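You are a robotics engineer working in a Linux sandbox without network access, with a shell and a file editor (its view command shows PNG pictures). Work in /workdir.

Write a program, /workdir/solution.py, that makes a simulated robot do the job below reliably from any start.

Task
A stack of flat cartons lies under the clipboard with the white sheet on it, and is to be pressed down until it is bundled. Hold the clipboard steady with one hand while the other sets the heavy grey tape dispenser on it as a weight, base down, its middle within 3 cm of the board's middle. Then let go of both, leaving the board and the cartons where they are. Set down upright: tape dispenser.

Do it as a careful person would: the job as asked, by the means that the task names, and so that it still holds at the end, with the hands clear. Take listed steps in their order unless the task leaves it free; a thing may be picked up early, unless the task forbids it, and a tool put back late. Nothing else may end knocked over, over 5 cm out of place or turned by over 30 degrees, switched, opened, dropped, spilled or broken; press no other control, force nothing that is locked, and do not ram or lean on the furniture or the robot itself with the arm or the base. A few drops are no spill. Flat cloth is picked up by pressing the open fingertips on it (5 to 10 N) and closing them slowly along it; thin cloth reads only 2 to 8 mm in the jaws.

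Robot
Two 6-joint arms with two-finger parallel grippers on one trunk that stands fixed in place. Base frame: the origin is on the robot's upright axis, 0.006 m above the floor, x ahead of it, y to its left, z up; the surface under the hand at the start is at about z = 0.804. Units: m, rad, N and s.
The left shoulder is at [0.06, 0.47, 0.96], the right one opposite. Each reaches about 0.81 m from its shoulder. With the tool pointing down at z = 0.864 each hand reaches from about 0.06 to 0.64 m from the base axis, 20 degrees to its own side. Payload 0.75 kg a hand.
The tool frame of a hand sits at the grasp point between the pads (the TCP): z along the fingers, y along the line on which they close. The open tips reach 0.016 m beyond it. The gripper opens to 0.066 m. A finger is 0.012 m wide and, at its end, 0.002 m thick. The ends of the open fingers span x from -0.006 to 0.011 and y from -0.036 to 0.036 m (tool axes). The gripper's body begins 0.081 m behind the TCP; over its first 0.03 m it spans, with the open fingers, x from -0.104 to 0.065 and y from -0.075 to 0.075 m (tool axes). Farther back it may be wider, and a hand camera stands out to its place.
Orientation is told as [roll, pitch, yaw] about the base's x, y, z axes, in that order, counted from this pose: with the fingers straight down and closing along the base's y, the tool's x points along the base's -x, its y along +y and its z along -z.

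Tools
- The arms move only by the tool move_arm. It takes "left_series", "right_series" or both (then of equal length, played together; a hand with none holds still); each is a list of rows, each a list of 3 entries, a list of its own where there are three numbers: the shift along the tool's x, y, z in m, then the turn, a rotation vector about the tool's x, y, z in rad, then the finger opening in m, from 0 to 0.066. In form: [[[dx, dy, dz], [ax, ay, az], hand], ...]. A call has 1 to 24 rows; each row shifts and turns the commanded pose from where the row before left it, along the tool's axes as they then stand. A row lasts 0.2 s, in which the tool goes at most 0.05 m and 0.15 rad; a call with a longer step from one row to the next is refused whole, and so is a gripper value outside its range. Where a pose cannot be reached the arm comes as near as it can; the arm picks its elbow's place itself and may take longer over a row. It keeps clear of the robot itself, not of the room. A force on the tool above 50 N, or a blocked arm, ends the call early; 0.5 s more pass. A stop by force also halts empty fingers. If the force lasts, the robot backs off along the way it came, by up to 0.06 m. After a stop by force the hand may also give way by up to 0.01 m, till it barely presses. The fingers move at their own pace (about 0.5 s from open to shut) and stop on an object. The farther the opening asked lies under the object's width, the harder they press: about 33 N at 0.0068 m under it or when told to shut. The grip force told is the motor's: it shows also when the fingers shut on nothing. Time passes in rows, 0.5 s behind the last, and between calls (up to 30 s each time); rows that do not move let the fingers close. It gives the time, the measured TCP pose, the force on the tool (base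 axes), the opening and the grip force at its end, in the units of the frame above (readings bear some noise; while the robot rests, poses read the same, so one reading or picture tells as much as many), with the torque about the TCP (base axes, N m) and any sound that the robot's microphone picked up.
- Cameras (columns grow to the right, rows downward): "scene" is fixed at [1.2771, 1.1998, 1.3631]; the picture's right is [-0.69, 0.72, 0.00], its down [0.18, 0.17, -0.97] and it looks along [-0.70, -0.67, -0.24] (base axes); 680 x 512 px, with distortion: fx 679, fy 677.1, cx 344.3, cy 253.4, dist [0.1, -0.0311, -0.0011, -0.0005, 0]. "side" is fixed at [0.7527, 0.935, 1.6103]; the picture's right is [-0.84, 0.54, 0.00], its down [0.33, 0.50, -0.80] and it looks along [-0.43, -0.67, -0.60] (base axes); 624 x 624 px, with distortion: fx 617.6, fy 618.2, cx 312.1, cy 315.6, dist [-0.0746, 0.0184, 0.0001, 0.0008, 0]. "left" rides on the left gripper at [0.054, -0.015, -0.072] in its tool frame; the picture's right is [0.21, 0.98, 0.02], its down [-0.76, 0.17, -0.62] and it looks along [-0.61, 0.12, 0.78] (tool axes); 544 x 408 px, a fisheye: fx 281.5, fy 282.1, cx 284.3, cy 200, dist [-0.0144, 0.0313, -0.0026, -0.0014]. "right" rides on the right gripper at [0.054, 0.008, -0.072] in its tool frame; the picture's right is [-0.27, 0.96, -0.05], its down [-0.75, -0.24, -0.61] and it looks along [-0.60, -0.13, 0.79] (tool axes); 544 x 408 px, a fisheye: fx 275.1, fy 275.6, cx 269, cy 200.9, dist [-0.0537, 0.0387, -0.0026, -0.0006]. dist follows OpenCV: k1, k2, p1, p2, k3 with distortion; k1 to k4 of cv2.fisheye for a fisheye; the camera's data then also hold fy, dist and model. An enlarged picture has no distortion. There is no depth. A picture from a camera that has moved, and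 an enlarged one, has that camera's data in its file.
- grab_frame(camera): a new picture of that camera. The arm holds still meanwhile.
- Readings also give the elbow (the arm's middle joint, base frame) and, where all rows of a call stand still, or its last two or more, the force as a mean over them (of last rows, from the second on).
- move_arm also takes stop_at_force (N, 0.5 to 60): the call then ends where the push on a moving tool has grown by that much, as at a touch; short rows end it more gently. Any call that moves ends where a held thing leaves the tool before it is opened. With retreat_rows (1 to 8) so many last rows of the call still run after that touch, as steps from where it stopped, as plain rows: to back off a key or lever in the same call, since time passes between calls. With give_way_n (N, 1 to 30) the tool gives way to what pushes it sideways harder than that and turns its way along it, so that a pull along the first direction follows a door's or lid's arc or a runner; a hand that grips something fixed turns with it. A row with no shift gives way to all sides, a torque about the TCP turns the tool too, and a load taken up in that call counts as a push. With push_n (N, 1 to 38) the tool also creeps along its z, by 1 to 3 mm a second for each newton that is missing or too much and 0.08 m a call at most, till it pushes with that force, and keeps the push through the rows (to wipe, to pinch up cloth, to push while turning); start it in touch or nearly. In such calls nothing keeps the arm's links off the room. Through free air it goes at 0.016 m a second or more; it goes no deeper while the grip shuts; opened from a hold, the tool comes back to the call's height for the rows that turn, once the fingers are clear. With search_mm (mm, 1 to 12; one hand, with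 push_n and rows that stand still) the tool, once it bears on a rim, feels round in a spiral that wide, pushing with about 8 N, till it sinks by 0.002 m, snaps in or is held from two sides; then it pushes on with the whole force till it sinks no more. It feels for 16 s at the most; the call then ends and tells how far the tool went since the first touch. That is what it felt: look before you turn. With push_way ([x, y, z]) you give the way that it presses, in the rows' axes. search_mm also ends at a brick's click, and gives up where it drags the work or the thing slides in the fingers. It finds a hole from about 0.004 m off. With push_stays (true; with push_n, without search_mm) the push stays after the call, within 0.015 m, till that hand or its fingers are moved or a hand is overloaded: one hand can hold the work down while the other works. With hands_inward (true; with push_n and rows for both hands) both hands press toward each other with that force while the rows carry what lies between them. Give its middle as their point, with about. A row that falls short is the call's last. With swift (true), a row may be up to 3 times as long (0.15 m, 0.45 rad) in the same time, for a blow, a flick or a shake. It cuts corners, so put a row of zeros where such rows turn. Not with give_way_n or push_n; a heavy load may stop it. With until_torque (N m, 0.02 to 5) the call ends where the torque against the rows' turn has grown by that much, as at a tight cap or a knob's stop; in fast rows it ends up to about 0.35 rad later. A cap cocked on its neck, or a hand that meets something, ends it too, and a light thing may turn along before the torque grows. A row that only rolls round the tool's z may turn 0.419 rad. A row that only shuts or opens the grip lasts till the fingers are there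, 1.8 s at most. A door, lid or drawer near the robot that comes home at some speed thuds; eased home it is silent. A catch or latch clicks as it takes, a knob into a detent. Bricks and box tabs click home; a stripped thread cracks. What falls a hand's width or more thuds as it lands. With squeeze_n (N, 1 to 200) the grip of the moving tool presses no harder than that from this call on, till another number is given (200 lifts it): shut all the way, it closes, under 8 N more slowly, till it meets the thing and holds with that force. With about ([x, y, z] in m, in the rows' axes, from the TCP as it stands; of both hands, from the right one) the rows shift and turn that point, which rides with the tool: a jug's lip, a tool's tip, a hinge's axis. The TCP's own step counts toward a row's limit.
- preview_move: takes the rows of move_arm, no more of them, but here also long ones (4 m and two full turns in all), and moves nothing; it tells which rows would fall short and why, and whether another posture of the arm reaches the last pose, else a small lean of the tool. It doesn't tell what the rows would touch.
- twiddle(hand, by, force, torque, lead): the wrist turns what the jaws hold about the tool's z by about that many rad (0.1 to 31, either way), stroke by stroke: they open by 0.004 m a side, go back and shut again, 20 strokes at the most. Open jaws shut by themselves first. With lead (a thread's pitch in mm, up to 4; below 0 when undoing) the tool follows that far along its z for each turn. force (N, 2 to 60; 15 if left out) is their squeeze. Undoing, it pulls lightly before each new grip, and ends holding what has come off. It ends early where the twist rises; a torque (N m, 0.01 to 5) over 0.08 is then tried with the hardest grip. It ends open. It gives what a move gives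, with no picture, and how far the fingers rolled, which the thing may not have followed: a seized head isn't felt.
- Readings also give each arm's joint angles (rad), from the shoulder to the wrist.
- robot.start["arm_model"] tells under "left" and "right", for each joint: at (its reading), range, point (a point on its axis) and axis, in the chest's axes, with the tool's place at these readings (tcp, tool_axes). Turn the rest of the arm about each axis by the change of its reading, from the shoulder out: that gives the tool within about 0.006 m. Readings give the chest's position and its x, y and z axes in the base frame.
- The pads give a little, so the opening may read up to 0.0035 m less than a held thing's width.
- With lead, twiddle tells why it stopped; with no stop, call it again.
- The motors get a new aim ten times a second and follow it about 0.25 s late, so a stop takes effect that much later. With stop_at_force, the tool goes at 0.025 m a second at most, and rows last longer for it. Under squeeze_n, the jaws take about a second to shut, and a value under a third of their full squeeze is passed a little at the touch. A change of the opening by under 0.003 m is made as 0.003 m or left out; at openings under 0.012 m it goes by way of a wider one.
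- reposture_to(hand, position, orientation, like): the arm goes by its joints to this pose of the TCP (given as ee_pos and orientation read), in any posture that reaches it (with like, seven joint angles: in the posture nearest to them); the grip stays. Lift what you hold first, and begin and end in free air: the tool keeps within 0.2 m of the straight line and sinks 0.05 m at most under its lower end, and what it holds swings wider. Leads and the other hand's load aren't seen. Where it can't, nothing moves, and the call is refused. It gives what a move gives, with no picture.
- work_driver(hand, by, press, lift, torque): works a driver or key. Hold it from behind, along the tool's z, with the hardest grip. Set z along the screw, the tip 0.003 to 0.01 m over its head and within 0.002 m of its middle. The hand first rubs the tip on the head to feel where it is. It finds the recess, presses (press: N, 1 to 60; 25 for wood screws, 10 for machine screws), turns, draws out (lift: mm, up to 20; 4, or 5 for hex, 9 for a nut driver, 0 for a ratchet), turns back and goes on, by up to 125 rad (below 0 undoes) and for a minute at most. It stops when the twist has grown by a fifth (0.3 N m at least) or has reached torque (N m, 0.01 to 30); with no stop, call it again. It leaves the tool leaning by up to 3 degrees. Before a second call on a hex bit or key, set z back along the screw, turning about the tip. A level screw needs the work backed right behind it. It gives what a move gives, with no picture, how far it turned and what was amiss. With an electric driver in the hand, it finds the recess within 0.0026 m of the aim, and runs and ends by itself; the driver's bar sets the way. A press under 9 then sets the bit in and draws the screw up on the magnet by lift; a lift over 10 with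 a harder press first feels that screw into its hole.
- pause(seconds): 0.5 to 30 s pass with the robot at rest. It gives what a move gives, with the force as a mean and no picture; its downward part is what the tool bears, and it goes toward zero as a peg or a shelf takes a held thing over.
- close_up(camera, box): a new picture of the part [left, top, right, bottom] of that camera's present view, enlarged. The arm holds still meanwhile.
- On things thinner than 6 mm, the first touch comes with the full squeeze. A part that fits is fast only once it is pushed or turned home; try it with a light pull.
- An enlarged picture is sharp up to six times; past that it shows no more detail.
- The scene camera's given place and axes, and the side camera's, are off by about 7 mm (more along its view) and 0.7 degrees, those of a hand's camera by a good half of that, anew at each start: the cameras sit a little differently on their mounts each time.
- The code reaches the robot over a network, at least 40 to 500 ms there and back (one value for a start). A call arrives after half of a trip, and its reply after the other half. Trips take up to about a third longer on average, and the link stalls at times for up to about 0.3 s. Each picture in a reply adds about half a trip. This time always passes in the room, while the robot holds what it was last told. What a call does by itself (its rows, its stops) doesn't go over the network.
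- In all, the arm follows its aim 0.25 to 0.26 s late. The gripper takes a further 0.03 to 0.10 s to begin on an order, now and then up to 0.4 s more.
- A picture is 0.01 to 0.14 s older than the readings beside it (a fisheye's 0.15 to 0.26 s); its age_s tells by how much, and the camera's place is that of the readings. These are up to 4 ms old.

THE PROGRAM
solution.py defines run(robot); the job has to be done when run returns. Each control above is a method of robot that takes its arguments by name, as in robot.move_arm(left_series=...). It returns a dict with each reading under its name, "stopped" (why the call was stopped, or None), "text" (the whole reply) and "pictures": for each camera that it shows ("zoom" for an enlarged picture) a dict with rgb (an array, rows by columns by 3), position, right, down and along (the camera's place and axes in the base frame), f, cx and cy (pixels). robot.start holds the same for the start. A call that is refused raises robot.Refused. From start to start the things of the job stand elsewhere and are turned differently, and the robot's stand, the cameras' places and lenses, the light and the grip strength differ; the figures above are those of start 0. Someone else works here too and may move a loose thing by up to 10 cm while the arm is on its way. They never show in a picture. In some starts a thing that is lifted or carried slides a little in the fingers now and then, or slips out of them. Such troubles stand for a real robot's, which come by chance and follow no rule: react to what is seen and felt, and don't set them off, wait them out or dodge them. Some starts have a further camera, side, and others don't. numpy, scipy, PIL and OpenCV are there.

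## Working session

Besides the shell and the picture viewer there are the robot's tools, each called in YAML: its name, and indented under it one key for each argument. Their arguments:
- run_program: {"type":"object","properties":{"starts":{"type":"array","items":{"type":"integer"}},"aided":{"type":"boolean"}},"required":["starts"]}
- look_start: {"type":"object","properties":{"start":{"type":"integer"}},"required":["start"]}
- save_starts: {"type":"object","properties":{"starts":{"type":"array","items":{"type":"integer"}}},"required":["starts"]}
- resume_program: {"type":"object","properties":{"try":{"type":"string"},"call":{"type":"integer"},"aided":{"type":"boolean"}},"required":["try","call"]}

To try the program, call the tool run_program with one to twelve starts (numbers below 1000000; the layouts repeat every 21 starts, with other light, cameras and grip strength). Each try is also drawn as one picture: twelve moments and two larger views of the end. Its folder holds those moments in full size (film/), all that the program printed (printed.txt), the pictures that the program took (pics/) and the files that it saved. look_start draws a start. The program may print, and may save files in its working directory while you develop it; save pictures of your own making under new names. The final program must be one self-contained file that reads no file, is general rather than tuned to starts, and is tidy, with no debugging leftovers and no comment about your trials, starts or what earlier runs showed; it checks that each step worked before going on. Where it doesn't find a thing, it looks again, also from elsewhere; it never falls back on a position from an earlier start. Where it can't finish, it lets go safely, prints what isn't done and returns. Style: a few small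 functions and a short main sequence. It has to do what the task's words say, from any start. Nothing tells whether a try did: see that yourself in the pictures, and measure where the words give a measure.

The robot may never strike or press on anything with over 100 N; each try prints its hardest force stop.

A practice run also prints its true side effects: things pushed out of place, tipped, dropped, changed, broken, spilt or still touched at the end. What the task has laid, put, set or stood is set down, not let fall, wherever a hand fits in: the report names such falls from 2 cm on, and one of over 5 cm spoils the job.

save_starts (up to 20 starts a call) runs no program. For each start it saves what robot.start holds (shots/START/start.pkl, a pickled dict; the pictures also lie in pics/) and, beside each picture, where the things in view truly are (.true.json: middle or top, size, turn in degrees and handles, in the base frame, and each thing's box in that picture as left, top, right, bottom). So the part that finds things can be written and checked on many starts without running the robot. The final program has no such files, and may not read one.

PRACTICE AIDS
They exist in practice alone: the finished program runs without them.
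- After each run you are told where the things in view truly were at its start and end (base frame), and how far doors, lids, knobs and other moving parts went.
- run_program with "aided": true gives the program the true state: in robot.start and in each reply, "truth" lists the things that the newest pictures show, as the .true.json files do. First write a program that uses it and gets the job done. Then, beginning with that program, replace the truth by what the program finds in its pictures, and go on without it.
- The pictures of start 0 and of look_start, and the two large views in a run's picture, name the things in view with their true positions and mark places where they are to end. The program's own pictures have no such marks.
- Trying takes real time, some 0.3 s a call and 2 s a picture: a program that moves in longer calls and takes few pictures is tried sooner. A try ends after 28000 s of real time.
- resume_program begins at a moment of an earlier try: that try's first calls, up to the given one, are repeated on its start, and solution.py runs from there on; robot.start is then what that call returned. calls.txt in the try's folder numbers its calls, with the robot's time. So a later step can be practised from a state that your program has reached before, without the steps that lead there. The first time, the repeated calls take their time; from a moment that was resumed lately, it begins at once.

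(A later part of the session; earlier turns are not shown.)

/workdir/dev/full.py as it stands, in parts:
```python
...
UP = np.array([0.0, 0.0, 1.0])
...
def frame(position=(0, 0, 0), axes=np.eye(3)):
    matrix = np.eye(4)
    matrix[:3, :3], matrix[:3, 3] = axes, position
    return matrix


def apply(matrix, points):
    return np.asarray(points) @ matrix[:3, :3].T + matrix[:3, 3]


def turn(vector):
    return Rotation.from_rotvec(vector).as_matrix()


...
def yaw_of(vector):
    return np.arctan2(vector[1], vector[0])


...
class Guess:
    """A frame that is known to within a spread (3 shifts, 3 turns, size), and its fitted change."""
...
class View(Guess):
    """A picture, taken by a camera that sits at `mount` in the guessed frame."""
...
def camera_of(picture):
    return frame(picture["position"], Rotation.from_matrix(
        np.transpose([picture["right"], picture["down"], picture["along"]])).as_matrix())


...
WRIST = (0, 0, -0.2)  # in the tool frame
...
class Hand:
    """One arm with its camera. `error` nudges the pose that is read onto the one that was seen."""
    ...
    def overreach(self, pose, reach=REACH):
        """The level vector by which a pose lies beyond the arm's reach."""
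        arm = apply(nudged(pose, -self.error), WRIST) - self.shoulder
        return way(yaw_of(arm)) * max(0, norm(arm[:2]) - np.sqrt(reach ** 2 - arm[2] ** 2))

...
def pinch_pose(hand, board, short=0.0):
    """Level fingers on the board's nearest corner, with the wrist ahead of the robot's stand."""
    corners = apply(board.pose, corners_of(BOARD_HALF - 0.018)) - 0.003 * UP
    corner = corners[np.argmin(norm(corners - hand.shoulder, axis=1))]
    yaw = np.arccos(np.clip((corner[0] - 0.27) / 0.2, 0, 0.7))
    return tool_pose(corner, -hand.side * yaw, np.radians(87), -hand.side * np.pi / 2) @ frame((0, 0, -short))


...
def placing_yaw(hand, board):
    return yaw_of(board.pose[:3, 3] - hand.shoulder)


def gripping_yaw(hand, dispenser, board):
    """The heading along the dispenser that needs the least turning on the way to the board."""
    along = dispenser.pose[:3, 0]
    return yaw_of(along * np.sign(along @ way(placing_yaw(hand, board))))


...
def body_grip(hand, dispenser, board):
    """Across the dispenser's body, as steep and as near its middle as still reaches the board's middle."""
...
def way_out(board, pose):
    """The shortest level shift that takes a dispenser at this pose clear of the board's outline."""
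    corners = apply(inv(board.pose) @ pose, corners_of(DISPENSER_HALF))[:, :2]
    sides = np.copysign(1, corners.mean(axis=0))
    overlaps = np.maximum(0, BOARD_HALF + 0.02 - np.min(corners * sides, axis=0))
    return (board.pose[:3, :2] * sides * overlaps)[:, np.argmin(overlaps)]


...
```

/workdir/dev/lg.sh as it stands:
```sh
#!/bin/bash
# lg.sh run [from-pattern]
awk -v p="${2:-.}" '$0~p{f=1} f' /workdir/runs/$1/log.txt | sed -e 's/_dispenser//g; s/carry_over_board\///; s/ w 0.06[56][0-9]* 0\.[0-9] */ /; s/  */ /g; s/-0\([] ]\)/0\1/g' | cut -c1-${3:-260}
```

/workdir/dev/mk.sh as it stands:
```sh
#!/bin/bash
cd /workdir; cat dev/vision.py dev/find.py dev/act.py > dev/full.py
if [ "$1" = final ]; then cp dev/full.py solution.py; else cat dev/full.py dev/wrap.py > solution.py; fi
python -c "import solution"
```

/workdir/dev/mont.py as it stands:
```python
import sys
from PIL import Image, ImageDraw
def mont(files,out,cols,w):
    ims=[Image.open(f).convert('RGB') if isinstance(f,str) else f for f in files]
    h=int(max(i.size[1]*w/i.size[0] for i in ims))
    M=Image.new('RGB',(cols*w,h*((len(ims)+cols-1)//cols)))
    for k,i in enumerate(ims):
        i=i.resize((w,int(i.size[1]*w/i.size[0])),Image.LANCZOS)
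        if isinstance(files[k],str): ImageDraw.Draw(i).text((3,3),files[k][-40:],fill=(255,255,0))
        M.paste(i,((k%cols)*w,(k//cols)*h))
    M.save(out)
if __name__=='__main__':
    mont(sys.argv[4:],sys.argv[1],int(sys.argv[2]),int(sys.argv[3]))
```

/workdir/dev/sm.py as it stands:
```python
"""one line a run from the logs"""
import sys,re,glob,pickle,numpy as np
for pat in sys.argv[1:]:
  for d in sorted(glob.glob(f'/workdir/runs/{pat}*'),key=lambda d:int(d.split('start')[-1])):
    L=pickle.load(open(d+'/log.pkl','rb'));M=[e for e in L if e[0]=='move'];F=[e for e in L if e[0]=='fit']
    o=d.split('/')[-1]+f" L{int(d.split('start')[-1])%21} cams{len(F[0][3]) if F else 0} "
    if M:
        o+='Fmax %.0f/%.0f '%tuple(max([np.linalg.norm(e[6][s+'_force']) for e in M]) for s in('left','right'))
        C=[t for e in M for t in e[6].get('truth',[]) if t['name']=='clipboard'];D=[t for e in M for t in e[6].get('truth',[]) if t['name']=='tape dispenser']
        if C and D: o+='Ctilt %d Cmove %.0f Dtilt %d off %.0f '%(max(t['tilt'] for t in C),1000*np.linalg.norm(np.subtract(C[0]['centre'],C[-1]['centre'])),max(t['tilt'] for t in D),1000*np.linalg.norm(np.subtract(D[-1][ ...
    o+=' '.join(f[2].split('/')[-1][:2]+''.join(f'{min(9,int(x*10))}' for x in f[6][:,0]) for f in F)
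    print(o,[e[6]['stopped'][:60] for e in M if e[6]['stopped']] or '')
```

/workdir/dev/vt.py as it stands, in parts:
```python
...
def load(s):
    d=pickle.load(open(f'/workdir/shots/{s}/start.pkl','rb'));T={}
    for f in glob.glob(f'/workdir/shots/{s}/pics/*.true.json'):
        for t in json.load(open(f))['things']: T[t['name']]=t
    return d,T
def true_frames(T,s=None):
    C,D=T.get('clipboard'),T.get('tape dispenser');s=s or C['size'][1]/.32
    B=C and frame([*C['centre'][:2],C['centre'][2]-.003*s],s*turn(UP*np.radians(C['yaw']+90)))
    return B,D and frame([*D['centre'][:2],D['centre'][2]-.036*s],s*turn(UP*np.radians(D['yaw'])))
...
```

```bash
cd /workdir && cat > dev/t8.py <<'E'
from rl import *
import vt
for s in range(40):
    d,T=vt.load(s);B,D=vt.true_frames(T)
    h=Hand.__new__(Hand);h.error=np.zeros(6);h.shoulder=np.array([.06,.47,.96]);h.side=1
    k=Hand.__new__(Hand);k.error=np.zeros(6);k.shoulder=np.array([.06,-.47,.96]);k.side=-1
    b,dd=Guess(B),Guess(D);g=body_grip(h,dd,b)
    yaw=gripping_yaw(h,dd,b);goal=frame(B[:3,3],turn((placing_yaw(h,b)-yaw)*UP)@D[:3,:3])
    if s<21 or s==34: print(s,'s %.2f'%b.size,'B',B[:2,3].round(2),'%.0f'%np.degrees(yaw_of(B[:3,0])),'D',D[:2,3].round(2),'yaw %.0f'%np.degrees(yaw),'tilt %.0f'%np.degrees(np.arccos(-g[2,2])),'pick %.3f'%norm(apply(g,WRIST)-h.shoulder),'short %.3f'%norm(h.overreach(goal@inv(D)@g)),'out %.3f'%norm(way_out(b,D)),'pinch %.3f'%norm(apply(pinch_pose(k,b),WRIST)-k.shoulder),list(d['pictures']))
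E
python dev/t8.py
```

```text
0 s 1.08 B [ 0.53 -0.07] -92 D [0.55 0.17] yaw -105 tilt 50 pick 0.547 short 0.000 out 0.041 pinch 0.246 ['scene', 'right', 'left', 'side']
1 s 0.96 B [ 0.48 -0.08] -95 D [0.53 0.17] yaw -111 tilt 40 pick 0.551 short 0.000 out 0.000 pinch 0.266 ['scene', 'right', 'left', 'side']
2 s 0.92 B [ 0.49 -0.05] -91 D [0.47 0.11] yaw -98 tilt 35 pick 0.493 short 0.000 out 0.078 pinch 0.304 ['scene', 'right', 'left', 'side']
3 s 0.93 B [ 0.45 -0.07] -92 D [0.5  0.25] yaw -83 tilt 35 pick 0.445 short 0.000 out 0.000 pinch 0.279 ['scene', 'right', 'left', 'side']
4 s 0.94 B [ 0.5  -0.03] -89 D [0.52 0.33] yaw -85 tilt 30 pick 0.455 short 0.000 out 0.000 pinch 0.308 ['scene', 'right', 'left', 'side']
5 s 0.95 B [ 0.52 -0.09] -95 D [0.42 0.16] yaw -105 tilt 50 pick 0.442 short 0.000 out 0.010 pinch 0.284 ['scene', 'right', 'left', 'side']
6 s 0.95 B [0.52 0.04] -87 D [0.59 0.3 ] yaw -91 tilt 30 pick 0.539 short 0.000 out 0.000 pinch 0.367 ['scene', 'right', 'left', 'side']
7 s 0.96 B [ 0.51 -0.08] -94 D [0.46 0.19] yaw -94 tilt 45 pick 0.435 short 0.000 out 0.000 pinch 0.283 ['scene', 'right', 'left', 'side']
8 s 0.93 B [ 0.51 -0.11] -96 D [0.47 0.13] yaw -106 tilt 55 pick 0.506 short 0.000 out 0.012 pinch 0.282 ['scene', 'right', 'left', 'side']
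9 s 0.94 B [ 0.49 -0.1 ] -97 D [0.37 0.17] yaw -102 tilt 45 pick 0.386 short 0.000 out 0.000 pinch 0.269 ['scene', 'right', 'left', 'side']
10 s 0.93 B [0.49 0.  ] -86 D [0.38 0.25] yaw -86 tilt 30 pick 0.336 short 0.000 out 0.000 pinch 0.333 ['scene', 'right', 'left', 'side']
11 s 1.04 B [ 0.52 -0.03] -88 D [0.5  0.32] yaw -99 tilt 40 pick 0.467 short 0.000 out 0.000 pinch 0.272 ['scene', 'right', 'left', 'side']
12 s 1.07 B [ 0.54 -0.04] -91 D [0.38 0.17] yaw -104 tilt 45 pick 0.389 short 0.000 out 0.029 pinch 0.272 ['scene', 'right', 'left', 'side']
13 s 1.03 B [0.38 0.88] -3 D [0.04 0.99] yaw -17 tilt 30 pick 0.563 short 0.000 out 0.000 pinch 1.075 ['scene', 'right', 'left', 'side']
14 s 0.97 B [ 0.47 -0.03] -88 D [0.29 0.22] yaw -88 tilt 30 pick 0.273 short 0.000 out 0.000 pinch 0.281 ['scene', 'right', 'left', 'side']
15 s 0.97 B [ 0.52 -0.11] -96 D [0.55 0.15] yaw -106 tilt 58 pick 0.570 short 0.000 out 0.000 pinch 0.274 ['scene', 'right', 'left', 'side']
16 s 1.04 B [ 0.55 -0.05] -95 D [0.66 0.18] yaw -91 tilt 50 pick 0.618 short 0.000 out 0.029 pinch 0.279 ['scene', 'right', 'left', 'side']
17 s 1.05 B [ 0.54 -0.06] -87 D [0.59 0.16] yaw -102 tilt 50 pick 0.582 short 0.000 out 0.059 pinch 0.277 ['scene', 'right', 'left', 'side']
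18 s 0.93 B [ 0.5  -0.04] -88 D [0.46 0.15] yaw -73 tilt 35 pick 0.424 short 0.000 out 0.046 pinch 0.315 ['scene', 'right', 'left', 'side']
19 s 0.95 B [ 0.52 -0.07] -93 D [0.6  0.14] yaw -107 tilt 45 pick 0.613 short 0.000 out 0.028 pinch 0.292 ['scene', 'right', 'left', 'side']
20 s 1.05 B [ 0.56 -0.17] -89 D [0.58 0.19] yaw -87 tilt 58 pick 0.517 short 0.042 out 0.000 pinch 0.265 ['scene', 'right', 'left', 'side']
34 s 1.03 B [0.38 0.88] -3 D [0.04 0.99] yaw -17 tilt 30 pick 0.563 short 0.000 out 0.000 pinch 1.075 ['scene', 'right', 'left', 'side']
```

```bash
cd /workdir && cat >> dev/rl.py <<'E'
def fixed_view(picture): return View(picture, camera_of(picture), (0.007, 0.012))
E
python - <<'E'
import pickle,numpy as np
for s in (0,13,34):
    d=pickle.load(open(f'/workdir/shots/{s}/start.pkl','rb'))
    m=d['arm_model']
    print(s,d['chest position'],d['right_ee_pos'],d['left_ee_pos'],str(m['right'])[:260])
E
dev/mk.sh
```

```text
0 [0.0, 0.0, 0.9601] [0.2717, -0.1022, 1.081] [0.3263, 0.7198, 1.0716] {'at': [1.04947, 0.24278, 0.0, 1.18106, -0.00105, 1.72857, 1.04859], 'range': [[-3.05433, 3.05433], [-1.81514, 1.22173], [0.0, 0.0], [0.03491, 3.10669], [-3.05433, 3.05433], [-1.8326, 2.19911], [-3.05433, 3.05433]], 'point': [[0.06, -0.47, -0.0481], [0.06, -0.
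13 [-0.0001, 0.0, 0.96] [0.3954, -0.4701, 1.0365] [0.174, 0.8109, 1.089] {'at': [0.00035, -0.06964, 0.0, 1.73137, -0.00052, 1.48929, 0.00244], 'range': [[-3.05433, 3.05433], [-1.81514, 1.22173], [0.0, 0.0], [0.03491, 3.10669], [-3.05433, 3.05433], [-1.8326, 2.19911], [-3.05433, 3.05433]], 'point': [[0.06, -0.47, -0.048], [0.06, -0.
34 [-0.0001, 0.0, 0.9599] [0.3954, -0.47, 1.0365] [0.3754, 0.4071, 1.1349] {'at': [0.00017, -0.06946, 0.0, 1.73137, -0.00052, 1.48929, 0.00244], 'range': [[-3.05433, 3.05433], [-1.81514, 1.22173], [0.0, 0.0], [0.03491, 3.10669], [-3.05433, 3.05433], [-1.8326, 2.19911], [-3.05433, 3.05433]], 'point': [[0.06, -0.47, -0.048], [0.06, -0.
```

run_program:
  starts: [17,8,9,10,14,15,18]
  aided: true

```text
start 17: the program ran to its end; ended at 153 s after 60 calls; force stops 0; side effects: none; picture: runs/012_start17/film.png
truly, at the start (base frame, m): tape dispenser middle [0.587, 0.156, 0.831], turned -102.0 degrees; clipboard middle [0.539, -0.061, 0.897], turned -177.0 degrees; stereo power button middle [0.449, 0.968, 0.888], slid to -0.0 (shut 0.0, open 0.002); puzzle box middle [0.539, -0.061, 0.83], turned -177.0 degrees; coiled handset cord middle [0.468, 0.539, 0.808]; stereo tuning knob middle [0.463, 1.028, 0.899], turned to 0.0 degrees (shut 0.0, open 270.0); computer mouse middle [0.558, -0.35, 0.812], turned -109.0 degrees; stereo disc lid middle [0.587, 0.988, 0.889], turned to -0.0 degrees (shut 0.0, open 100.0); left mouse button middle [0.586, -0.344, 0.816], slid to -0.0 (shut 0.0, open 0.001); music disc middle [0.586, 0.997, 0.878], turned -147.0 degrees; mouse wheel middle [0.584, -0.359, 0.817], turned to 0.0 degrees (shut 0.0, open 360.0); blue screen cloth middle [0.365, 0.388, 0.797], its own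 corners [[0.444, 0.476, 0.798], [0.283, 0.466, 0.797], [0.292, 0.307, 0.797], [0.451, 0.316, 0.797]], 100% lying open; right mouse button middle [0.576, -0.373, 0.816], slid to -0.0 (shut 0.0, open 0.001); telephone handset middle [0.668, 0.571, 0.852], turned -87.0 degrees; telephone redial key middle [0.62, 0.5, 0.831], slid to -0.0 (shut 0.0, open 0.002); stereo middle [0.588, 1.004, 0.96], turned 3.0 degrees
truly, at the end (base frame, m): tape dispenser middle [0.545, -0.061, 0.93], turned -48.0 degrees; clipboard middle [0.541, -0.062, 0.897], turned -177.0 degrees; computer mouse middle [0.558, -0.35, 0.812], turned -109.0 degrees; left mouse button middle [0.586, -0.344, 0.816], slid to -0.0 (shut 0.0, open 0.001); mouse wheel middle [0.584, -0.359, 0.817], turned to 0.0 degrees (shut 0.0, open 360.0); right mouse button middle [0.576, -0.373, 0.816], slid to -0.0 (shut 0.0, open 0.001); puzzle box middle [0.539, -0.061, 0.83], turned -177.0 degrees; second binder clip lever middle [0.511, -0.478, 0.819], turned to -0.0 degrees (shut 0.0, open 38.0); binder clip middle [0.51, -0.472, 0.808], turned 9.0 degrees; black dish middle [0.532, -0.476, 0.816], turned -177.0 degrees; first binder clip lever middle [0.554, -0.474, 0.819], turned to -0.0 degrees (shut 0.0, open 38.0); binder clip middle [0.555, -0.48, 0.808], turned -169.0 degrees; keyboard esc key middle [0.243, -0.435, 0.725], slid to -0.0 (shut 0.0, open 0.004); keyboard tick key middle [0.217, -0.435, 0.724], slid to -0.0 (shut 0.0, open 0.004); keyboard f one key middle [0.243, -0.475, 0.725], slid to -0.0 (shut 0.0, open 0.004); keyboard one key middle [0.217, -0.455, 0.724], slid to -0.0 (shut 0.0, open 0.004)
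truly, parts that move: stereo power button slides from 0 (shut) to 2 (open) mm: -0 at the start, -0 to -0 on the way, -0 at the end; stereo tuning knob turns from 0 (shut) to 270 (open) degrees: 0 at the start, 0 to 0 on the way, 0 at the end; stereo disc lid turns from 0 (shut) to 100 (open) degrees: -0 at the start, -0 to -0 on the way, -0 at the end; left mouse button slides from 0 (shut) to 1 (open) mm: -0 at the start, -0 to -0 on the way, -0 at the end; mouse wheel turns from 0 (shut) to 360 (open) degrees: 0 at the start, 0 to 0 on the way, 0 at the end; right mouse button slides from 0 (shut) to 1 (open) mm: -0 at the start, -0 to -0 on the way, -0 at the end; telephone redial key slides from 0 (shut) to 2 (open) mm: -0 at the start, -0 to -0 on the way, -0 at the end; first binder clip lever turns from 0 (shut) to 38 (open) degrees: -0 at the start, -0 to -0 on the way, -0 at the end
Done: the dispenser stands 4 mm from the board's middle.

start 8: the program ran to its end; ended at 138 s after 60 calls; force stops 0; side effects: none; picture: runs/012_start8/film.png
truly, at the start (base frame, m): tape dispenser middle [0.473, 0.126, 0.735], turned -106.0 degrees; clipboard middle [0.512, -0.108, 0.794], turned 174.0 degrees; blue screen cloth middle [0.422, 0.31, 0.705], its own corners [[0.503, 0.375, 0.705], [0.36, 0.39, 0.705], [0.346, 0.248, 0.705], [0.487, 0.234, 0.704]], 100% lying open; puzzle box middle [0.512, -0.108, 0.734], turned 174.0 degrees; left mouse button middle [0.496, -0.341, 0.721], slid to -0.0 (shut 0.0, open 0.001); computer mouse middle [0.475, -0.355, 0.718], turned -90.0 degrees; mouse wheel middle [0.5, -0.355, 0.723], turned to 0.0 degrees (shut 0.0, open 360.0); right mouse button middle [0.497, -0.369, 0.722], slid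 to -0.0 (shut 0.0, open 0.001); second binder clip lever middle [0.43, -0.47, 0.724], turned to -0.0 degrees (shut 0.0, open 38.0); binder clip middle [0.43, -0.464, 0.715], turned 0.0 degrees; black dish middle [0.449, -0.471, 0.722], turned 174.0 degrees; first binder clip lever middle [0.468, -0.473, 0.724], turned to -0.0 degrees (shut 0.0, open 38.0); coiled handset cord middle [0.533, 0.428, 0.715]; telephone flash key middle [0.658, 0.343, 0.735], slid to -0.0 (shut 0.0, open 0.002); telephone hash key middle [0.683, 0.336, 0.735], slid to -0.0 (shut 0.0, open 0.002); telephone redial key middle [0.661, 0.372, 0.735], slid to -0.0 (shut 0.0, open 0.002)
truly, at the end (base frame, m): tape dispenser middle [0.516, -0.111, 0.823], turned -53.0 degrees; clipboard middle [0.514, -0.109, 0.794], turned 174.0 degrees; computer mouse middle [0.475, -0.355, 0.718], turned -90.0 degrees; left mouse button middle [0.496, -0.341, 0.721], slid to -0.0 (shut 0.0, open 0.001); mouse wheel middle [0.5, -0.355, 0.723], turned to 0.0 degrees (shut 0.0, open 360.0); right mouse button middle [0.497, -0.369, 0.722], slid to -0.0 (shut 0.0, open 0.001); second binder clip lever middle [0.43, -0.47, 0.724], turned to -0.0 degrees (shut 0.0, open 38.0); binder clip middle [0.43, -0.464, 0.715], turned 0.0 degrees; black dish middle [0.449, -0.471, 0.722], turned 174.0 degrees; puzzle box middle [0.513, -0.109, 0.734], turned 174.0 degrees; first binder clip lever middle [0.468, -0.473, 0.724], turned to -0.0 degrees (shut 0.0, open 38.0); binder clip middle [0.469, -0.478, 0.715], turned -178.0 degrees; keyboard esc key middle [0.201, -0.395, 0.641], slid to -0.0 (shut 0.0, open 0.003); keyboard tick key middle [0.178, -0.392, 0.64], slid to -0.0 (shut 0.0, open 0.003); keyboard f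 one key middle [0.196, -0.43, 0.641], slid to -0.0 (shut 0.0, open 0.003); keyboard one key middle [0.176, -0.409, 0.64], slid to -0.0 (shut 0.0, open 0.003)
truly, parts that move: left mouse button slides from 0 (shut) to 1 (open) mm: -0 at the start, -0 to -0 on the way, -0 at the end; mouse wheel turns from 0 (shut) to 360 (open) degrees: 0 at the start, 0 to 0 on the way, 0 at the end; right mouse button slides from 0 (shut) to 1 (open) mm: -0 at the start, -0 to -0 on the way, -0 at the end; second binder clip lever turns from 0 (shut) to 38 (open) degrees: -0 at the start, -0 to -0 on the way, -0 at the end; first binder clip lever turns from 0 (shut) to 38 (open) degrees: -0 at the start, -0 to -0 on the way, -0 at the end; telephone flash key slides from 0 (shut) to 2 (open) mm: -0 at the start, -0 to -0 on the way, -0 at the end; telephone hash key slides from 0 (shut) to 2 (open) mm: -0 at the start, -0 to -0 on the way, -0 at the end; telephone redial key slides from 0 (shut) to 2 (open) mm: -0 at the start, -0 to -0 on the way, -0 at the end
Done: the dispenser stands 2 mm from the board's middle.

start 9: the program ran to its end; ended at 143 s after 59 calls; force stops 0; side effects: none; picture: runs/012_start9/film.png
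truly, at the start (base frame, m): tape dispenser middle [0.372, 0.166, 0.748], turned -102.0 degrees; clipboard middle [0.488, -0.103, 0.807], turned 173.0 degrees; puzzle box middle [0.488, -0.103, 0.747], turned 173.0 degrees; left mouse button middle [0.469, -0.339, 0.734], slid to -0.0 (shut 0.0, open 0.001); computer mouse middle [0.447, -0.353, 0.731], turned -91.0 degrees; mouse wheel middle [0.472, -0.353, 0.735], turned to 0.0 degrees (shut 0.0, open 360.0); right mouse button middle [0.468, -0.367, 0.734], slid to -0.0 (shut 0.0, open 0.001); red jar lid middle [0.531, -0.416, 0.807], turned -158.0 degrees; white jar middle [0.531, -0.416, 0.764], turned -158.0 degrees; second binder clip lever middle [0.4, -0.468, 0.736], turned to -0.0 degrees (shut 0.0, open 38.0); binder clip middle [0.4, -0.463, 0.727], turned -1.0 degrees; first binder clip lever middle [0.438, -0.472, 0.736], turned to -0.0 degrees (shut 0.0, open 38.0); black dish middle [0.419, -0.47, 0.734], turned 173.0 degrees; binder clip middle [0.439, -0.477, 0.727], turned -179.0 degrees; blue screen cloth middle [0.402, 0.322, 0.717], its own corners [[0.485, 0.388, 0.717], [0.341, 0.404, 0.717], [0.324, 0.261, 0.717], [0.467, 0.245, 0.716]], 100% lying open; keyboard esc key middle [0.168, -0.39, 0.652], slid to -0.0 (shut 0.0, open 0.003)
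truly, at the end (base frame, m): tape dispenser middle [0.491, -0.103, 0.836], turned -53.0 degrees; clipboard middle [0.488, -0.103, 0.807], turned 173.0 degrees; computer mouse middle [0.447, -0.353, 0.731], turned -91.0 degrees; left mouse button middle [0.469, -0.339, 0.734], slid to -0.0 (shut 0.0, open 0.001); mouse wheel middle [0.472, -0.353, 0.735], turned to 0.0 degrees (shut 0.0, open 360.0); right mouse button middle [0.468, -0.367, 0.734], slid to -0.0 (shut 0.0, open 0.001); red jar lid middle [0.531, -0.416, 0.807], turned -158.0 degrees; second binder clip lever middle [0.4, -0.468, 0.736], turned to -0.0 degrees (shut 0.0, open 38.0); binder clip middle [0.4, -0.463, 0.727], turned -1.0 degrees; black dish middle [0.419, -0.47, 0.734], turned 173.0 degrees; first binder clip lever middle [0.438, -0.472, 0.736], turned to -0.0 degrees (shut 0.0, open 38.0); white jar middle [0.531, -0.416, 0.764], turned -158.0 degrees; puzzle box middle [0.488, -0.103, 0.747], turned 173.0 degrees; keyboard esc key middle [0.168, -0.39, 0.652], slid to -0.0 (shut 0.0, open 0.003); keyboard tick key middle [0.145, -0.386, 0.651], slid to -0.0 (shut 0.0, open 0.003); keyboard f one key middle [0.163, -0.425, 0.652], slid to -0.0 (shut 0.0, open 0.003)
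truly, parts that move: left mouse button slides from 0 (shut) to 1 (open) mm: -0 at the start, -0 to -0 on the way, -0 at the end; mouse wheel turns from 0 (shut) to 360 (open) degrees: 0 at the start, 0 to 0 on the way, 0 at the end; right mouse button slides from 0 (shut) to 1 (open) mm: -0 at the start, -0 to -0 on the way, -0 at the end; second binder clip lever turns from 0 (shut) to 38 (open) degrees: -0 at the start, -0 to -0 on the way, -0 at the end; first binder clip lever turns from 0 (shut) to 38 (open) degrees: -0 at the start, -0 to -0 on the way, -0 at the end; keyboard esc key slides from 0 (shut) to 3 (open) mm: -0 at the start, -0 to -0 on the way, -0 at the end; keyboard tick key slides from 0 (shut) to 3 (open) mm: -0 at the start, -0 to -0 on the way, -0 at the end; keyboard f one key slides from 0 (shut) to 3 (open) mm: -0 at the start, -0 to -0 on the way, -0 at the end
Done: the dispenser stands 2 mm from the board's middle.

start 10: the program ran to its end; ended at 313 s after 232 calls; force stops 0; side effects: none; picture: runs/012_start10/film.png
truly, at the start (base frame, m): tape dispenser middle [0.375, 0.253, 0.722], turned -86.0 degrees; clipboard middle [0.487, 0.004, 0.781], turned -176.0 degrees; blue screen cloth middle [0.325, 0.399, 0.692], its own corners [[0.392, 0.478, 0.692], [0.25, 0.466, 0.692], [0.261, 0.325, 0.692], [0.402, 0.336, 0.691]], 100% lying open; puzzle box middle [0.487, 0.004, 0.721], turned -176.0 degrees; telephone flash key middle [0.55, 0.473, 0.722], slid to -0.0 (shut 0.0, open 0.002); telephone hash key middle [0.577, 0.47, 0.722], slid to -0.0 (shut 0.0, open 0.002); telephone redial key middle [0.548, 0.502, 0.722], slid to -0.0 (shut 0.0, open 0.002); telephone number zero key middle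 [0.575, 0.489, 0.722], slid to -0.0 (shut 0.0, open 0.002); telephone number nine key middle [0.595, 0.472, 0.722], slid to -0.0 (shut 0.0, open 0.002); coiled handset cord middle [0.413, 0.534, 0.702]; telephone number eight key middle [0.594, 0.491, 0.722], slid to -0.0 (shut 0.0, open 0.002); telephone star key middle [0.574, 0.508, 0.722], slid to -0.0 (shut 0.0, open 0.002); telephone number six key middle [0.614, 0.473, 0.722], slid to -0.0 (shut 0.0, open 0.002); telephone number seven key middle [0.592, 0.51, 0.722], slid to -0.0 (shut 0.0, open 0.002); telephone number five key middle [0.612, 0.492, 0.722], slid to -0.0 (shut 0.0, open 0.002); telephone number three key middle [0.632, 0.474, 0.722], slid to -0.0 (shut 0.0, open 0.002)
truly, at the end (base frame, m): tape dispenser middle [0.375, 0.253, 0.722], turned -86.0 degrees; clipboard middle [0.487, 0.004, 0.781], turned -176.0 degrees; blue screen cloth middle [0.325, 0.399, 0.692], its own corners [[0.392, 0.478, 0.692], [0.25, 0.466, 0.692], [0.261, 0.325, 0.692], [0.402, 0.336, 0.691]], 100% lying open
truly, parts that move: telephone flash key slides from 0 (shut) to 2 (open) mm: -0 at the start, -0 to -0 on the way, -0 at the end; telephone hash key slides from 0 (shut) to 2 (open) mm: -0 at the start, -0 to -0 on the way, -0 at the end; telephone redial key slides from 0 (shut) to 2 (open) mm: -0 at the start, -0 to -0 on the way, -0 at the end; telephone number zero key slides from 0 (shut) to 2 (open) mm: -0 at the start, -0 to -0 on the way, -0 at the end; telephone number nine key slides from 0 (shut) to 2 (open) mm: -0 at the start, -0 to -0 on the way, -0 at the end; telephone number eight key slides from 0 (shut) to 2 (open) mm: -0 at the start, -0 to -0 on the way, -0 at the end; telephone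 star key slides from 0 (shut) to 2 (open) mm: -0 at the start, -0 to -0 on the way, -0 at the end; telephone number six key slides from 0 (shut) to 2 (open) mm: -0 at the start, -0 to -0 on the way, -0 at the end
solution.py:460: RuntimeWarning: invalid value encountered in sqrt
  return way(yaw_of(arm)) * max(0, norm(arm[:2]) - np.sqrt(reach ** 2 - arm[2] ** 2))
The clipboard is not weighed down as asked: the clipboard could not be gripped

start 14: the program ran to its end; ended at 144 s after 54 calls; force stops 0; side effects: none; picture: runs/012_start14/film.png
truly, at the start (base frame, m): tape dispenser middle [0.29, 0.217, 0.765], turned -88.0 degrees; clipboard middle [0.472, -0.03, 0.827], turned -178.0 degrees; puzzle box middle [0.472, -0.03, 0.764], turned -178.0 degrees; left mouse button middle [0.489, -0.274, 0.751], slid to -0.0 (shut 0.0, open 0.001); computer mouse middle [0.469, -0.291, 0.748], turned -82.0 degrees; right mouse button middle [0.493, -0.302, 0.751], slid to -0.0 (shut 0.0, open 0.001); second binder clip lever middle [0.439, -0.416, 0.753], turned to -0.0 degrees (shut 0.0, open 38.0); binder clip middle [0.438, -0.41, 0.744], turned 8.0 degrees; black dish middle [0.458, -0.415, 0.751], turned -178.0 degrees; first binder clip lever middle [0.479, -0.414, 0.753], turned to -0.0 degrees (shut 0.0, open 38.0); blue screen cloth middle [0.318, 0.389, 0.734], its own corners [[0.393, 0.468, 0.734], [0.243, 0.463, 0.733], [0.249, 0.315, 0.733], [0.396, 0.32, 0.733]], 100% lying open; note card box middle [0.642, -0.354, 0.796], turned 114.0 degrees; keyboard esc key middle [0.191, -0.372, 0.667], slid to -0.0 (shut 0.0, open 0.003); keyboard tick key middle [0.167, -0.372, 0.666], slid to -0.0 (shut 0.0, open 0.003)
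truly, at the end (base frame, m): tape dispenser middle [0.475, -0.031, 0.857], turned -50.0 degrees; clipboard middle [0.472, -0.03, 0.826], turned -178.0 degrees; computer mouse middle [0.469, -0.291, 0.748], turned -82.0 degrees; second binder clip lever middle [0.439, -0.416, 0.753], turned to -0.0 degrees (shut 0.0, open 38.0); binder clip middle [0.438, -0.41, 0.744], turned 8.0 degrees; black dish middle [0.458, -0.415, 0.751], turned -178.0 degrees; first binder clip lever middle [0.479, -0.414, 0.753], turned to -0.0 degrees (shut 0.0, open 38.0); puzzle box middle [0.472, -0.03, 0.764], turned -178.0 degrees; binder clip middle [0.48, -0.419, 0.744], turned -170.0 degrees; keyboard esc key middle [0.191, -0.372, 0.667], slid to -0.0 (shut 0.0, open 0.003); keyboard tick key middle [0.167, -0.372, 0.666], slid to -0.0 (shut 0.0, open 0.003); note card box middle [0.642, -0.354, 0.796], turned 114.0 degrees; keyboard f one key middle [0.191, -0.409, 0.667], slid to -0.0 (shut 0.0, open 0.003); keyboard one key middle [0.167, -0.39, 0.666], slid to -0.0 (shut 0.0, open 0.003); keyboard tab key middle [0.148, -0.376, 0.664], slid to -0.0 (shut 0.0, open 0.003); keyboard f two key middle [0.191, -0.427, 0.667], slid to -0.0 (shut 0.0, open 0.003)
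truly, parts that move: left mouse button slides from 0 (shut) to 1 (open) mm: -0 at the start, -0 to -0 on the way, -0 at the end; right mouse button slides from 0 (shut) to 1 (open) mm: -0 at the start, -0 to -0 on the way, -0 at the end; second binder clip lever turns from 0 (shut) to 38 (open) degrees: -0 at the start, -0 to -0 on the way, -0 at the end; first binder clip lever turns from 0 (shut) to 38 (open) degrees: -0 at the start, -0 to -0 on the way, -0 at the end; keyboard esc key slides from 0 (shut) to 3 (open) mm: -0 at the start, -0 to -0 on the way, -0 at the end; keyboard tick key slides from 0 (shut) to 3 (open) mm: -0 at the start, -0 to -0 on the way, -0 at the end; keyboard f one key slides from 0 (shut) to 3 (open) mm: -0 at the start, -0 to -0 on the way, -0 at the end; mouse wheel turns from 0 (shut) to 360 (open) degrees: 0 at the start, 0 to 0 on the way, 0 at the end
Done: the dispenser stands 3 mm from the board's middle.

start 15: the program ran to its end; ended at 221 s after 94 calls; force stops 0; side effects: none; picture: runs/012_start15/film.png
truly, at the start (base frame, m): tape dispenser middle [0.551, 0.149, 0.753], turned -106.0 degrees; clipboard middle [0.525, -0.114, 0.814], turned 174.0 degrees; puzzle box middle [0.525, -0.114, 0.752], turned 174.0 degrees; left mouse button middle [0.51, -0.356, 0.738], slid to -0.0 (shut 0.0, open 0.001); computer mouse middle [0.488, -0.37, 0.735], turned -90.0 degrees; mouse wheel middle [0.514, -0.37, 0.74], turned to 0.0 degrees (shut 0.0, open 360.0); right mouse button middle [0.511, -0.384, 0.739], slid to -0.0 (shut 0.0, open 0.001); blue screen cloth middle [0.428, 0.319, 0.722], its own corners [[0.511, 0.388, 0.722], [0.363, 0.401, 0.721], [0.35, 0.255, 0.721], [0.496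, 0.241, 0.721]], 100% lying open; second binder clip lever middle [0.443, -0.49, 0.741], turned to -0.0 degrees (shut 0.0, open 38.0); binder clip middle [0.443, -0.484, 0.731], turned 0.0 degrees; black dish middle [0.462, -0.491, 0.739], turned 174.0 degrees; first binder clip lever middle [0.482, -0.492, 0.741], turned to -0.0 degrees (shut 0.0, open 38.0); binder clip middle [0.483, -0.498, 0.731], turned -178.0 degrees
truly, at the end (base frame, m): tape dispenser middle [0.527, -0.11, 0.844], turned -52.0 degrees; clipboard middle [0.526, -0.114, 0.814], turned 174.0 degrees; computer mouse middle [0.488, -0.37, 0.735], turned -90.0 degrees; left mouse button middle [0.51, -0.356, 0.738], slid to -0.0 (shut 0.0, open 0.001); mouse wheel middle [0.514, -0.37, 0.74], turned to 0.0 degrees (shut 0.0, open 360.0); right mouse button middle [0.511, -0.384, 0.739], slid to -0.0 (shut 0.0, open 0.001); second binder clip lever middle [0.443, -0.49, 0.741], turned to -0.0 degrees (shut 0.0, open 38.0); binder clip middle [0.443, -0.484, 0.731], turned 0.0 degrees; black dish middle [0.462, -0.491, 0.739], turned 174.0 degrees; puzzle box middle [0.525, -0.114, 0.752], turned 174.0 degrees; first binder clip lever middle [0.482, -0.492, 0.741], turned to -0.0 degrees (shut 0.0, open 38.0); binder clip middle [0.483, -0.498, 0.731], turned -178.0 degrees; keyboard esc key middle [0.204, -0.414, 0.655], slid to -0.0 (shut 0.0, open 0.003); keyboard tick key middle [0.18, -0.411, 0.654], slid to -0.0 (shut 0.0, open 0.003); keyboard f one key middle [0.199, -0.451, 0.655], slid to -0.0 (shut 0.0, open 0.003); keyboard one key middle [0.178, -0.429, 0.654], slid to -0.0 (shut 0.0, open 0.003)
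truly, parts that move: left mouse button slides from 0 (shut) to 1 (open) mm: -0 at the start, -0 to -0 on the way, -0 at the end; mouse wheel turns from 0 (shut) to 360 (open) degrees: 0 at the start, 0 to 0 on the way, 0 at the end; right mouse button slides from 0 (shut) to 1 (open) mm: -0 at the start, -0 to -0 on the way, -0 at the end; second binder clip lever turns from 0 (shut) to 38 (open) degrees: -0 at the start, -0 to -0 on the way, -0 at the end; first binder clip lever turns from 0 (shut) to 38 (open) degrees: -0 at the start, -0 to -0 on the way, -0 at the end; keyboard esc key slides from 0 (shut) to 3 (open) mm: -0 at the start, -0 to -0 on the way, -0 at the end; keyboard tick key slides from 0 (shut) to 3 (open) mm: -0 at the start, -0 to -0 on the way, -0 at the end; keyboard f one key slides from 0 (shut) to 3 (open) mm: -0 at the start, -0 to -0 on the way, -0 at the end
Starting over: the dispenser is not where it was
Starting over: the fingers did not get round the dispenser
Done: the dispenser stands 4 mm from the board's middle.

start 18: the program ran to its end; ended at 126 s after 61 calls; force stops 0; side effects: none; picture: runs/012_start18/film.png
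truly, at the start (base frame, m): tape dispenser middle [0.459, 0.153, 0.723], turned -73.0 degrees; clipboard middle [0.499, -0.041, 0.781], turned -178.0 degrees; blue screen cloth middle [0.35, 0.359, 0.693], its own corners [[0.42, 0.435, 0.693], [0.278, 0.429, 0.692], [0.284, 0.288, 0.692], [0.425, 0.294, 0.692]], 100% lying open; puzzle box middle [0.499, -0.041, 0.722], turned -178.0 degrees; telephone flash key middle [0.578, 0.425, 0.722], slid to -0.0 (shut 0.0, open 0.002); computer mouse middle [0.547, -0.289, 0.706], turned -118.0 degrees; telephone hash key middle [0.604, 0.422, 0.722], slid to -0.0 (shut 0.0, open 0.002); coiled handset cord middle [0.442, 0.491, 0.702]; telephone redial key middle [0.577, 0.455, 0.722], slid to -0.0 (shut 0.0, open 0.002); top desk drawer middle [0.468, 0.109, 0.566], slid to 0.0 (shut 0.0, open 0.353); telephone number zero key middle [0.603, 0.441, 0.722], slid to -0.0 (shut 0.0, open 0.002); left mouse button middle [0.572, -0.287, 0.709], slid to -0.0 (shut 0.0, open 0.001); telephone number nine key middle [0.623, 0.423, 0.722], slid to -0.0 (shut 0.0, open 0.002); right mouse button middle [0.559, -0.311, 0.709], slid to -0.0 (shut 0.0, open 0.001); mouse wheel middle [0.568, -0.301, 0.71], turned to 0.0 degrees (shut 0.0, open 360.0); second binder clip lever middle [0.47, -0.409, 0.711], turned to -0.0 degrees (shut 0.0, open 38.0)
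truly, at the end (base frame, m): tape dispenser middle [0.503, -0.04, 0.81], turned -49.0 degrees; clipboard middle [0.501, -0.041, 0.781], turned -178.0 degrees; computer mouse middle [0.547, -0.289, 0.706], turned -118.0 degrees; second binder clip lever middle [0.47, -0.409, 0.711], turned to -0.0 degrees (shut 0.0, open 38.0); right mouse button middle [0.559, -0.311, 0.709], slid to -0.0 (shut 0.0, open 0.001); mouse wheel middle [0.568, -0.301, 0.71], turned to 0.0 degrees (shut 0.0, open 360.0); left mouse button middle [0.572, -0.287, 0.709], slid to -0.0 (shut 0.0, open 0.001); puzzle box middle [0.499, -0.041, 0.722], turned -178.0 degrees; binder clip middle [0.47, -0.404, 0.702], turned 8.0 degrees; black dish middle [0.489, -0.408, 0.709], turned -178.0 degrees; first binder clip lever middle [0.508, -0.407, 0.711], turned to -0.0 degrees (shut 0.0, open 38.0); binder clip middle [0.509, -0.412, 0.702], turned -170.0 degrees; keyboard esc key middle [0.233, -0.369, 0.629], slid to -0.0 (shut 0.0, open 0.003); keyboard tick key middle [0.21, -0.369, 0.627], slid to -0.0 (shut 0.0, open 0.003); keyboard f one key middle [0.233, -0.404, 0.629], slid to -0.0 (shut 0.0, open 0.003); keyboard one key middle [0.21, -0.386, 0.627], slid to -0.0 (shut 0.0, open 0.003)
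truly, parts that move: telephone flash key slides from 0 (shut) to 2 (open) mm: -0 at the start, -0 to -0 on the way, -0 at the end; telephone hash key slides from 0 (shut) to 2 (open) mm: -0 at the start, -0 to -0 on the way, -0 at the end; telephone redial key slides from 0 (shut) to 2 (open) mm: -0 at the start, -0 to -0 on the way, -0 at the end; top desk drawer slides from 0 (shut) to 353 (open) mm: 0 at the start, 0 to 0 on the way, 0 at the end; telephone number zero key slides from 0 (shut) to 2 (open) mm: -0 at the start, -0 to -0 on the way, -0 at the end; left mouse button slides from 0 (shut) to 1 (open) mm: -0 at the start, -0 to -0 on the way, -0 at the end; telephone number nine key slides from 0 (shut) to 2 (open) mm: -0 at the start, -0 to -0 on the way, -0 at the end; right mouse button slides from 0 (shut) to 1 (open) mm: -0 at the start, -0 to -0 on the way, -0 at the end
Done: the dispenser stands 1 mm from the board's middle.
```

```bash
cd /workdir && python dev/sm.py 012; dev/lg.sh 012_start10 . 330 | sed 's/hold_board\///' | head -24
```

```text
012_start8 L8 cams4 Fmax 31/18 Ctilt 0 Cmove 2 Dtilt 3 off 3 su9999 pi999 pi9 lo9 gr6 gr8 lo77 lo49 lo8 8 
012_start9 L9 cams4 Fmax 32/18 Ctilt 1 Cmove 0 Dtilt 2 off 3 su9999 pi999 pi9 lo8 gr8 gr8 lo48 lo87 lo8 8 
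012_start10 L10 cams4 Fmax 22/33 Ctilt 0 Cmove 0 Dtilt 0 off 273 su9999 pi999 pi9 su9999 pi999 pi9 su9999 pi999 pi9 
012_start14 L14 cams4 Fmax 33/16 Ctilt 1 Cmove 1 Dtilt 3 off 3 su9999 pi999 pi9 lo9 gr8 gr8 lo84 lo87 lo8 8 
012_start15 L15 cams4 Fmax 33/20 Ctilt 0 Cmove 1 Dtilt 10 off 4 su9999 pi999 pi9 lo8 gr4 lo3 lo9 gr8 gr6 lo9 gr8 gr6 lo68 lo88 lo7 7 
012_start17 L17 cams4 Fmax 32/15 Ctilt 0 Cmove 2 Dtilt 5 off 4 su0999 pi999 pi8 lo8 gr9 gr8 lo58 lo78 lo7 7 
012_start18 L18 cams4 Fmax 35/17 Ctilt 0 Cmove 2 Dtilt 4 off 2 su9999 pi999 pi9 lo9 gr9 gr9 lo99 lo78 lo8 8 
 T[375 253 722] y-86.0 t0 C[487 4 781] y-176.0 t0 s 0.928125
 FIT 4 survey [1.00 1.00 1.00 1.00] views [1.0 1.1 -1.2][1.8 1.8 2.9] [1.7 -0.3 5.3][2.8 2.6 -4.3] [-3.2 1.4 -0.9][-0.1 -0.0 -0.0] [-0.4 -2.4 -4.8][-0.2 0.1 0.3] things [489.8 5.3 785.7]y-86.1 t0.0 s0.924 
6 22s r pinch_board by [81 -125 -89] at [337.2 -124.4 965.9] miss[-31.1 50.1 30.1][-32.0 16.5 9.2] lag [-31 50 30] F [9 12 -3] ["right hand out of reach, approached as far as the arm can: row 1 (row 1: the arm can't take that pose from this posture; short by 0.004 m and 0.035 rad)"] 
7 23s r pinch_board by [31 -50 -30] at [338.1 -124.8 966.5] miss[-30.2 49.7 30.7][-31.3 16.3 8.6] lag [-61 100 61] F [10 11 -2] ["right hand out of reach, approached as far as the arm can: row 3 (row 3: the arm can't take that pose from this posture; short by 0.005 m and 0.052 rad)"] 
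8 26s r pinch_board by [30 -50 -31] at [383.1 -173.8 986.4] miss[14.8 0.7 50.6][1.3 0.4 -2.5] lag [-47 100 111] F [2 3 9] 
9 28s r pinch_board by [-15 -1 -51] at [361.7 -219.6 964.0] miss[-6.6 -45.1 28.2][0.9 3.8 -0.7] lag [-53 55 140] F [10 8 -11] 
 FIT 12 pinch_board [1.00 1.00 1.00] views [6.0 -6.6 -4.1][-0.6 0.2 -1.9] [-4.7 6.0 0.4][0.0 -0.0 -0.0] [-3.0 2.3 0.2][0.1 0.0 -0.2] things [486.2 10.4 785.7]y-86.3 t0.0 s0.924 
13 31s r pinch_board by [-2 56 -109] at [316.6 -300.0 887.7] miss[-48.8 -129.7 36.9][4.1 3.8 0.5] lag [-102 -74 177] F [10 3 7] 
14 32s r pinch_board by [49 130 -37] at [316.0 -300.1 886.0] miss[-49.4 -129.8 35.2][4.0 3.9 0.5] lag [-151 -204 212] F [8 2 7] ["right hand out of reach, approached as far as the arm can: row 1 (row 1: the arm would meet the robot's body; short by 0.004 m and 0.0 rad)"] 
15 32s r pinch_board by [49 130 -35] at [316.0 -300.1 886.0] miss[-49.4 -129.8 35.2][4.0 3.9 0.5] lag [-201 -334 247] F [9 1 8] ["right hand out of reach, approached as far as the arm can: row 1 (row 1: the arm would meet the robot's body; short by 0.005 m and 0.0 rad)"] 
16 33s r pinch_board by [49 130 -35] at [316.0 -300.1 886.0] miss[-49.4 -129.8 35.2][4.0 3.9 0.5] lag [-250 -464 282] F [8 2 8] ["right hand out of reach, approached as far as the arm can: row 1 (row 1: the arm would meet the robot's body; short by 0.005 m and 0.0 rad)"] 
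 FIT 17 pinch_board [1.00] views [-0.2 0.4 0.3][-1.6 0.2 0.5] things [486.2 10.4 785.7]y-86.3 t0.0 s0.924 
18 35s r pinch_board by [50 129 -100] at [315.8 -299.7 886.3] miss[-49.6 -129.5 100.5][2.4 4.2 1.0] lag [-300 -593 383] F [8 2 8] ["right hand out of reach, approached as far as the arm can: row 3 (row 3: the arm would meet the robot's body; short by 0.004 m and 0.0 rad)"] 
19 36s r pinch_board by [50 129 -100] at [315.8 -299.7 886.3] miss[-49.6 -129.5 100.5][2.4 4.2 1.0] lag [-349 -723 483] F [8 2 8] ["right hand out of reach, approached as far as the arm can: row 3 (row 3: the arm would meet the robot's body; short by 0.004 m and 0.0 rad)"] 
20 37s r pinch_board by [50 129 -100] at [315.8 -299.7 886.3] miss[-49.6 -129.5 100.5][2.4 4.2 1.0] lag [-399 -852 584] F [9 2 7] ["right hand out of reach, approached as far as the arm can: row 3 (row 3: the arm would meet the robot's body; short by 0.004 m and 0.0 rad)"] 
21 38s r pinch_board by [50 129 -100] at [315.8 -299.7 886.3] miss[-49.6 -129.5 100.5][2.4 4.2 1.0] lag [-448 -982 684] F [9 3 8] ["right hand out of reach, approached as far as the arm can: row 3 (row 3: the arm would meet the robot's body; short by 0.004 m and 0.0 rad)"] 
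23 40s r pinch_board by [90 173 -104] at [315.8 -299.7 886.3] miss[-90.4 -173.3 103.6][2.4 4.2 1.0] lag [-539 -1155 788] F [9 2 8] ["right hand out of reach, approached as far as the arm can: row 1 (row 1: the arm would meet the robot's body; short by 0.006 m and 0.0 rad)"] 
25 42s r pinch_board by [90 173 -104] at [315.8 -299.7 886.3] miss[-90.4 -173.3 103.6][2.4 4.2 1.0] lag [-629 -1328 892] F [9 1 9] ["right hand out of reach, approached as far as the arm can: row 1 (row 1: the arm would meet the robot's body; short by 0.006 m and 0.0 rad)"] 
27 44s r pinch_board by [90 173 -104] at [315.8 -299.7 886.3] miss[-90.4 -173.3 103.6][2.4 4.2 1.0] lag [-720 -1502 995] F [9 3 8] ["right hand out of reach, approached as far as the arm can: row 1 (row 1: the arm would meet the robot's body; short by 0.006 m and 0.0 rad)"] 
29 46s r pinch_board by [90 173 -104] at [315.7 -299.7 886.3] miss[-90.5 -173.3 103.6][2.4 4.2 1.0] lag [-810 -1675 1099] F [8 3 8] ["right hand out of reach, approached as far as the arm can: row 1 (row 1: the arm would meet the robot's body; short by 0.006 m and 0.0 rad)"] 
31 48s r pinch_board by [90 173 -104] at [315.7 -299.7 886.3] miss[-90.5 -173.3 103.6][2.4 4.2 1.0] lag [-901 -1848 1202] F [7 2 8] ["right hand out of reach, approached as far as the arm can: row 1 (row 1: the arm would meet the robot's body; short by 0.006 m and 0.0 rad)"] 
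33 50s r pinch_board by [90 173 -104] at [315.7 -299.7 886.3] miss[-90.5 -173.3 103.6][2.4 4.2 1.0] lag [-991 -2022 1306] F [8 2 7] ["right hand out of reach, approached as far as the arm can: row 1 (row 1: the arm would meet the robot's body; short by 0.006 m and 0.0 rad)"] 
34 54s r pinch_board/grip by [0 0 0] at [315.0 -299.5 885.8] lag [-992 -2022 1306] F [4 3 1] w 0.0 19.5 
35 56s r let_go/grip by [0 0 0] at [315.0 -299.5 885.8] lag [-992 -2022 1306] F [4 2 1] 
```

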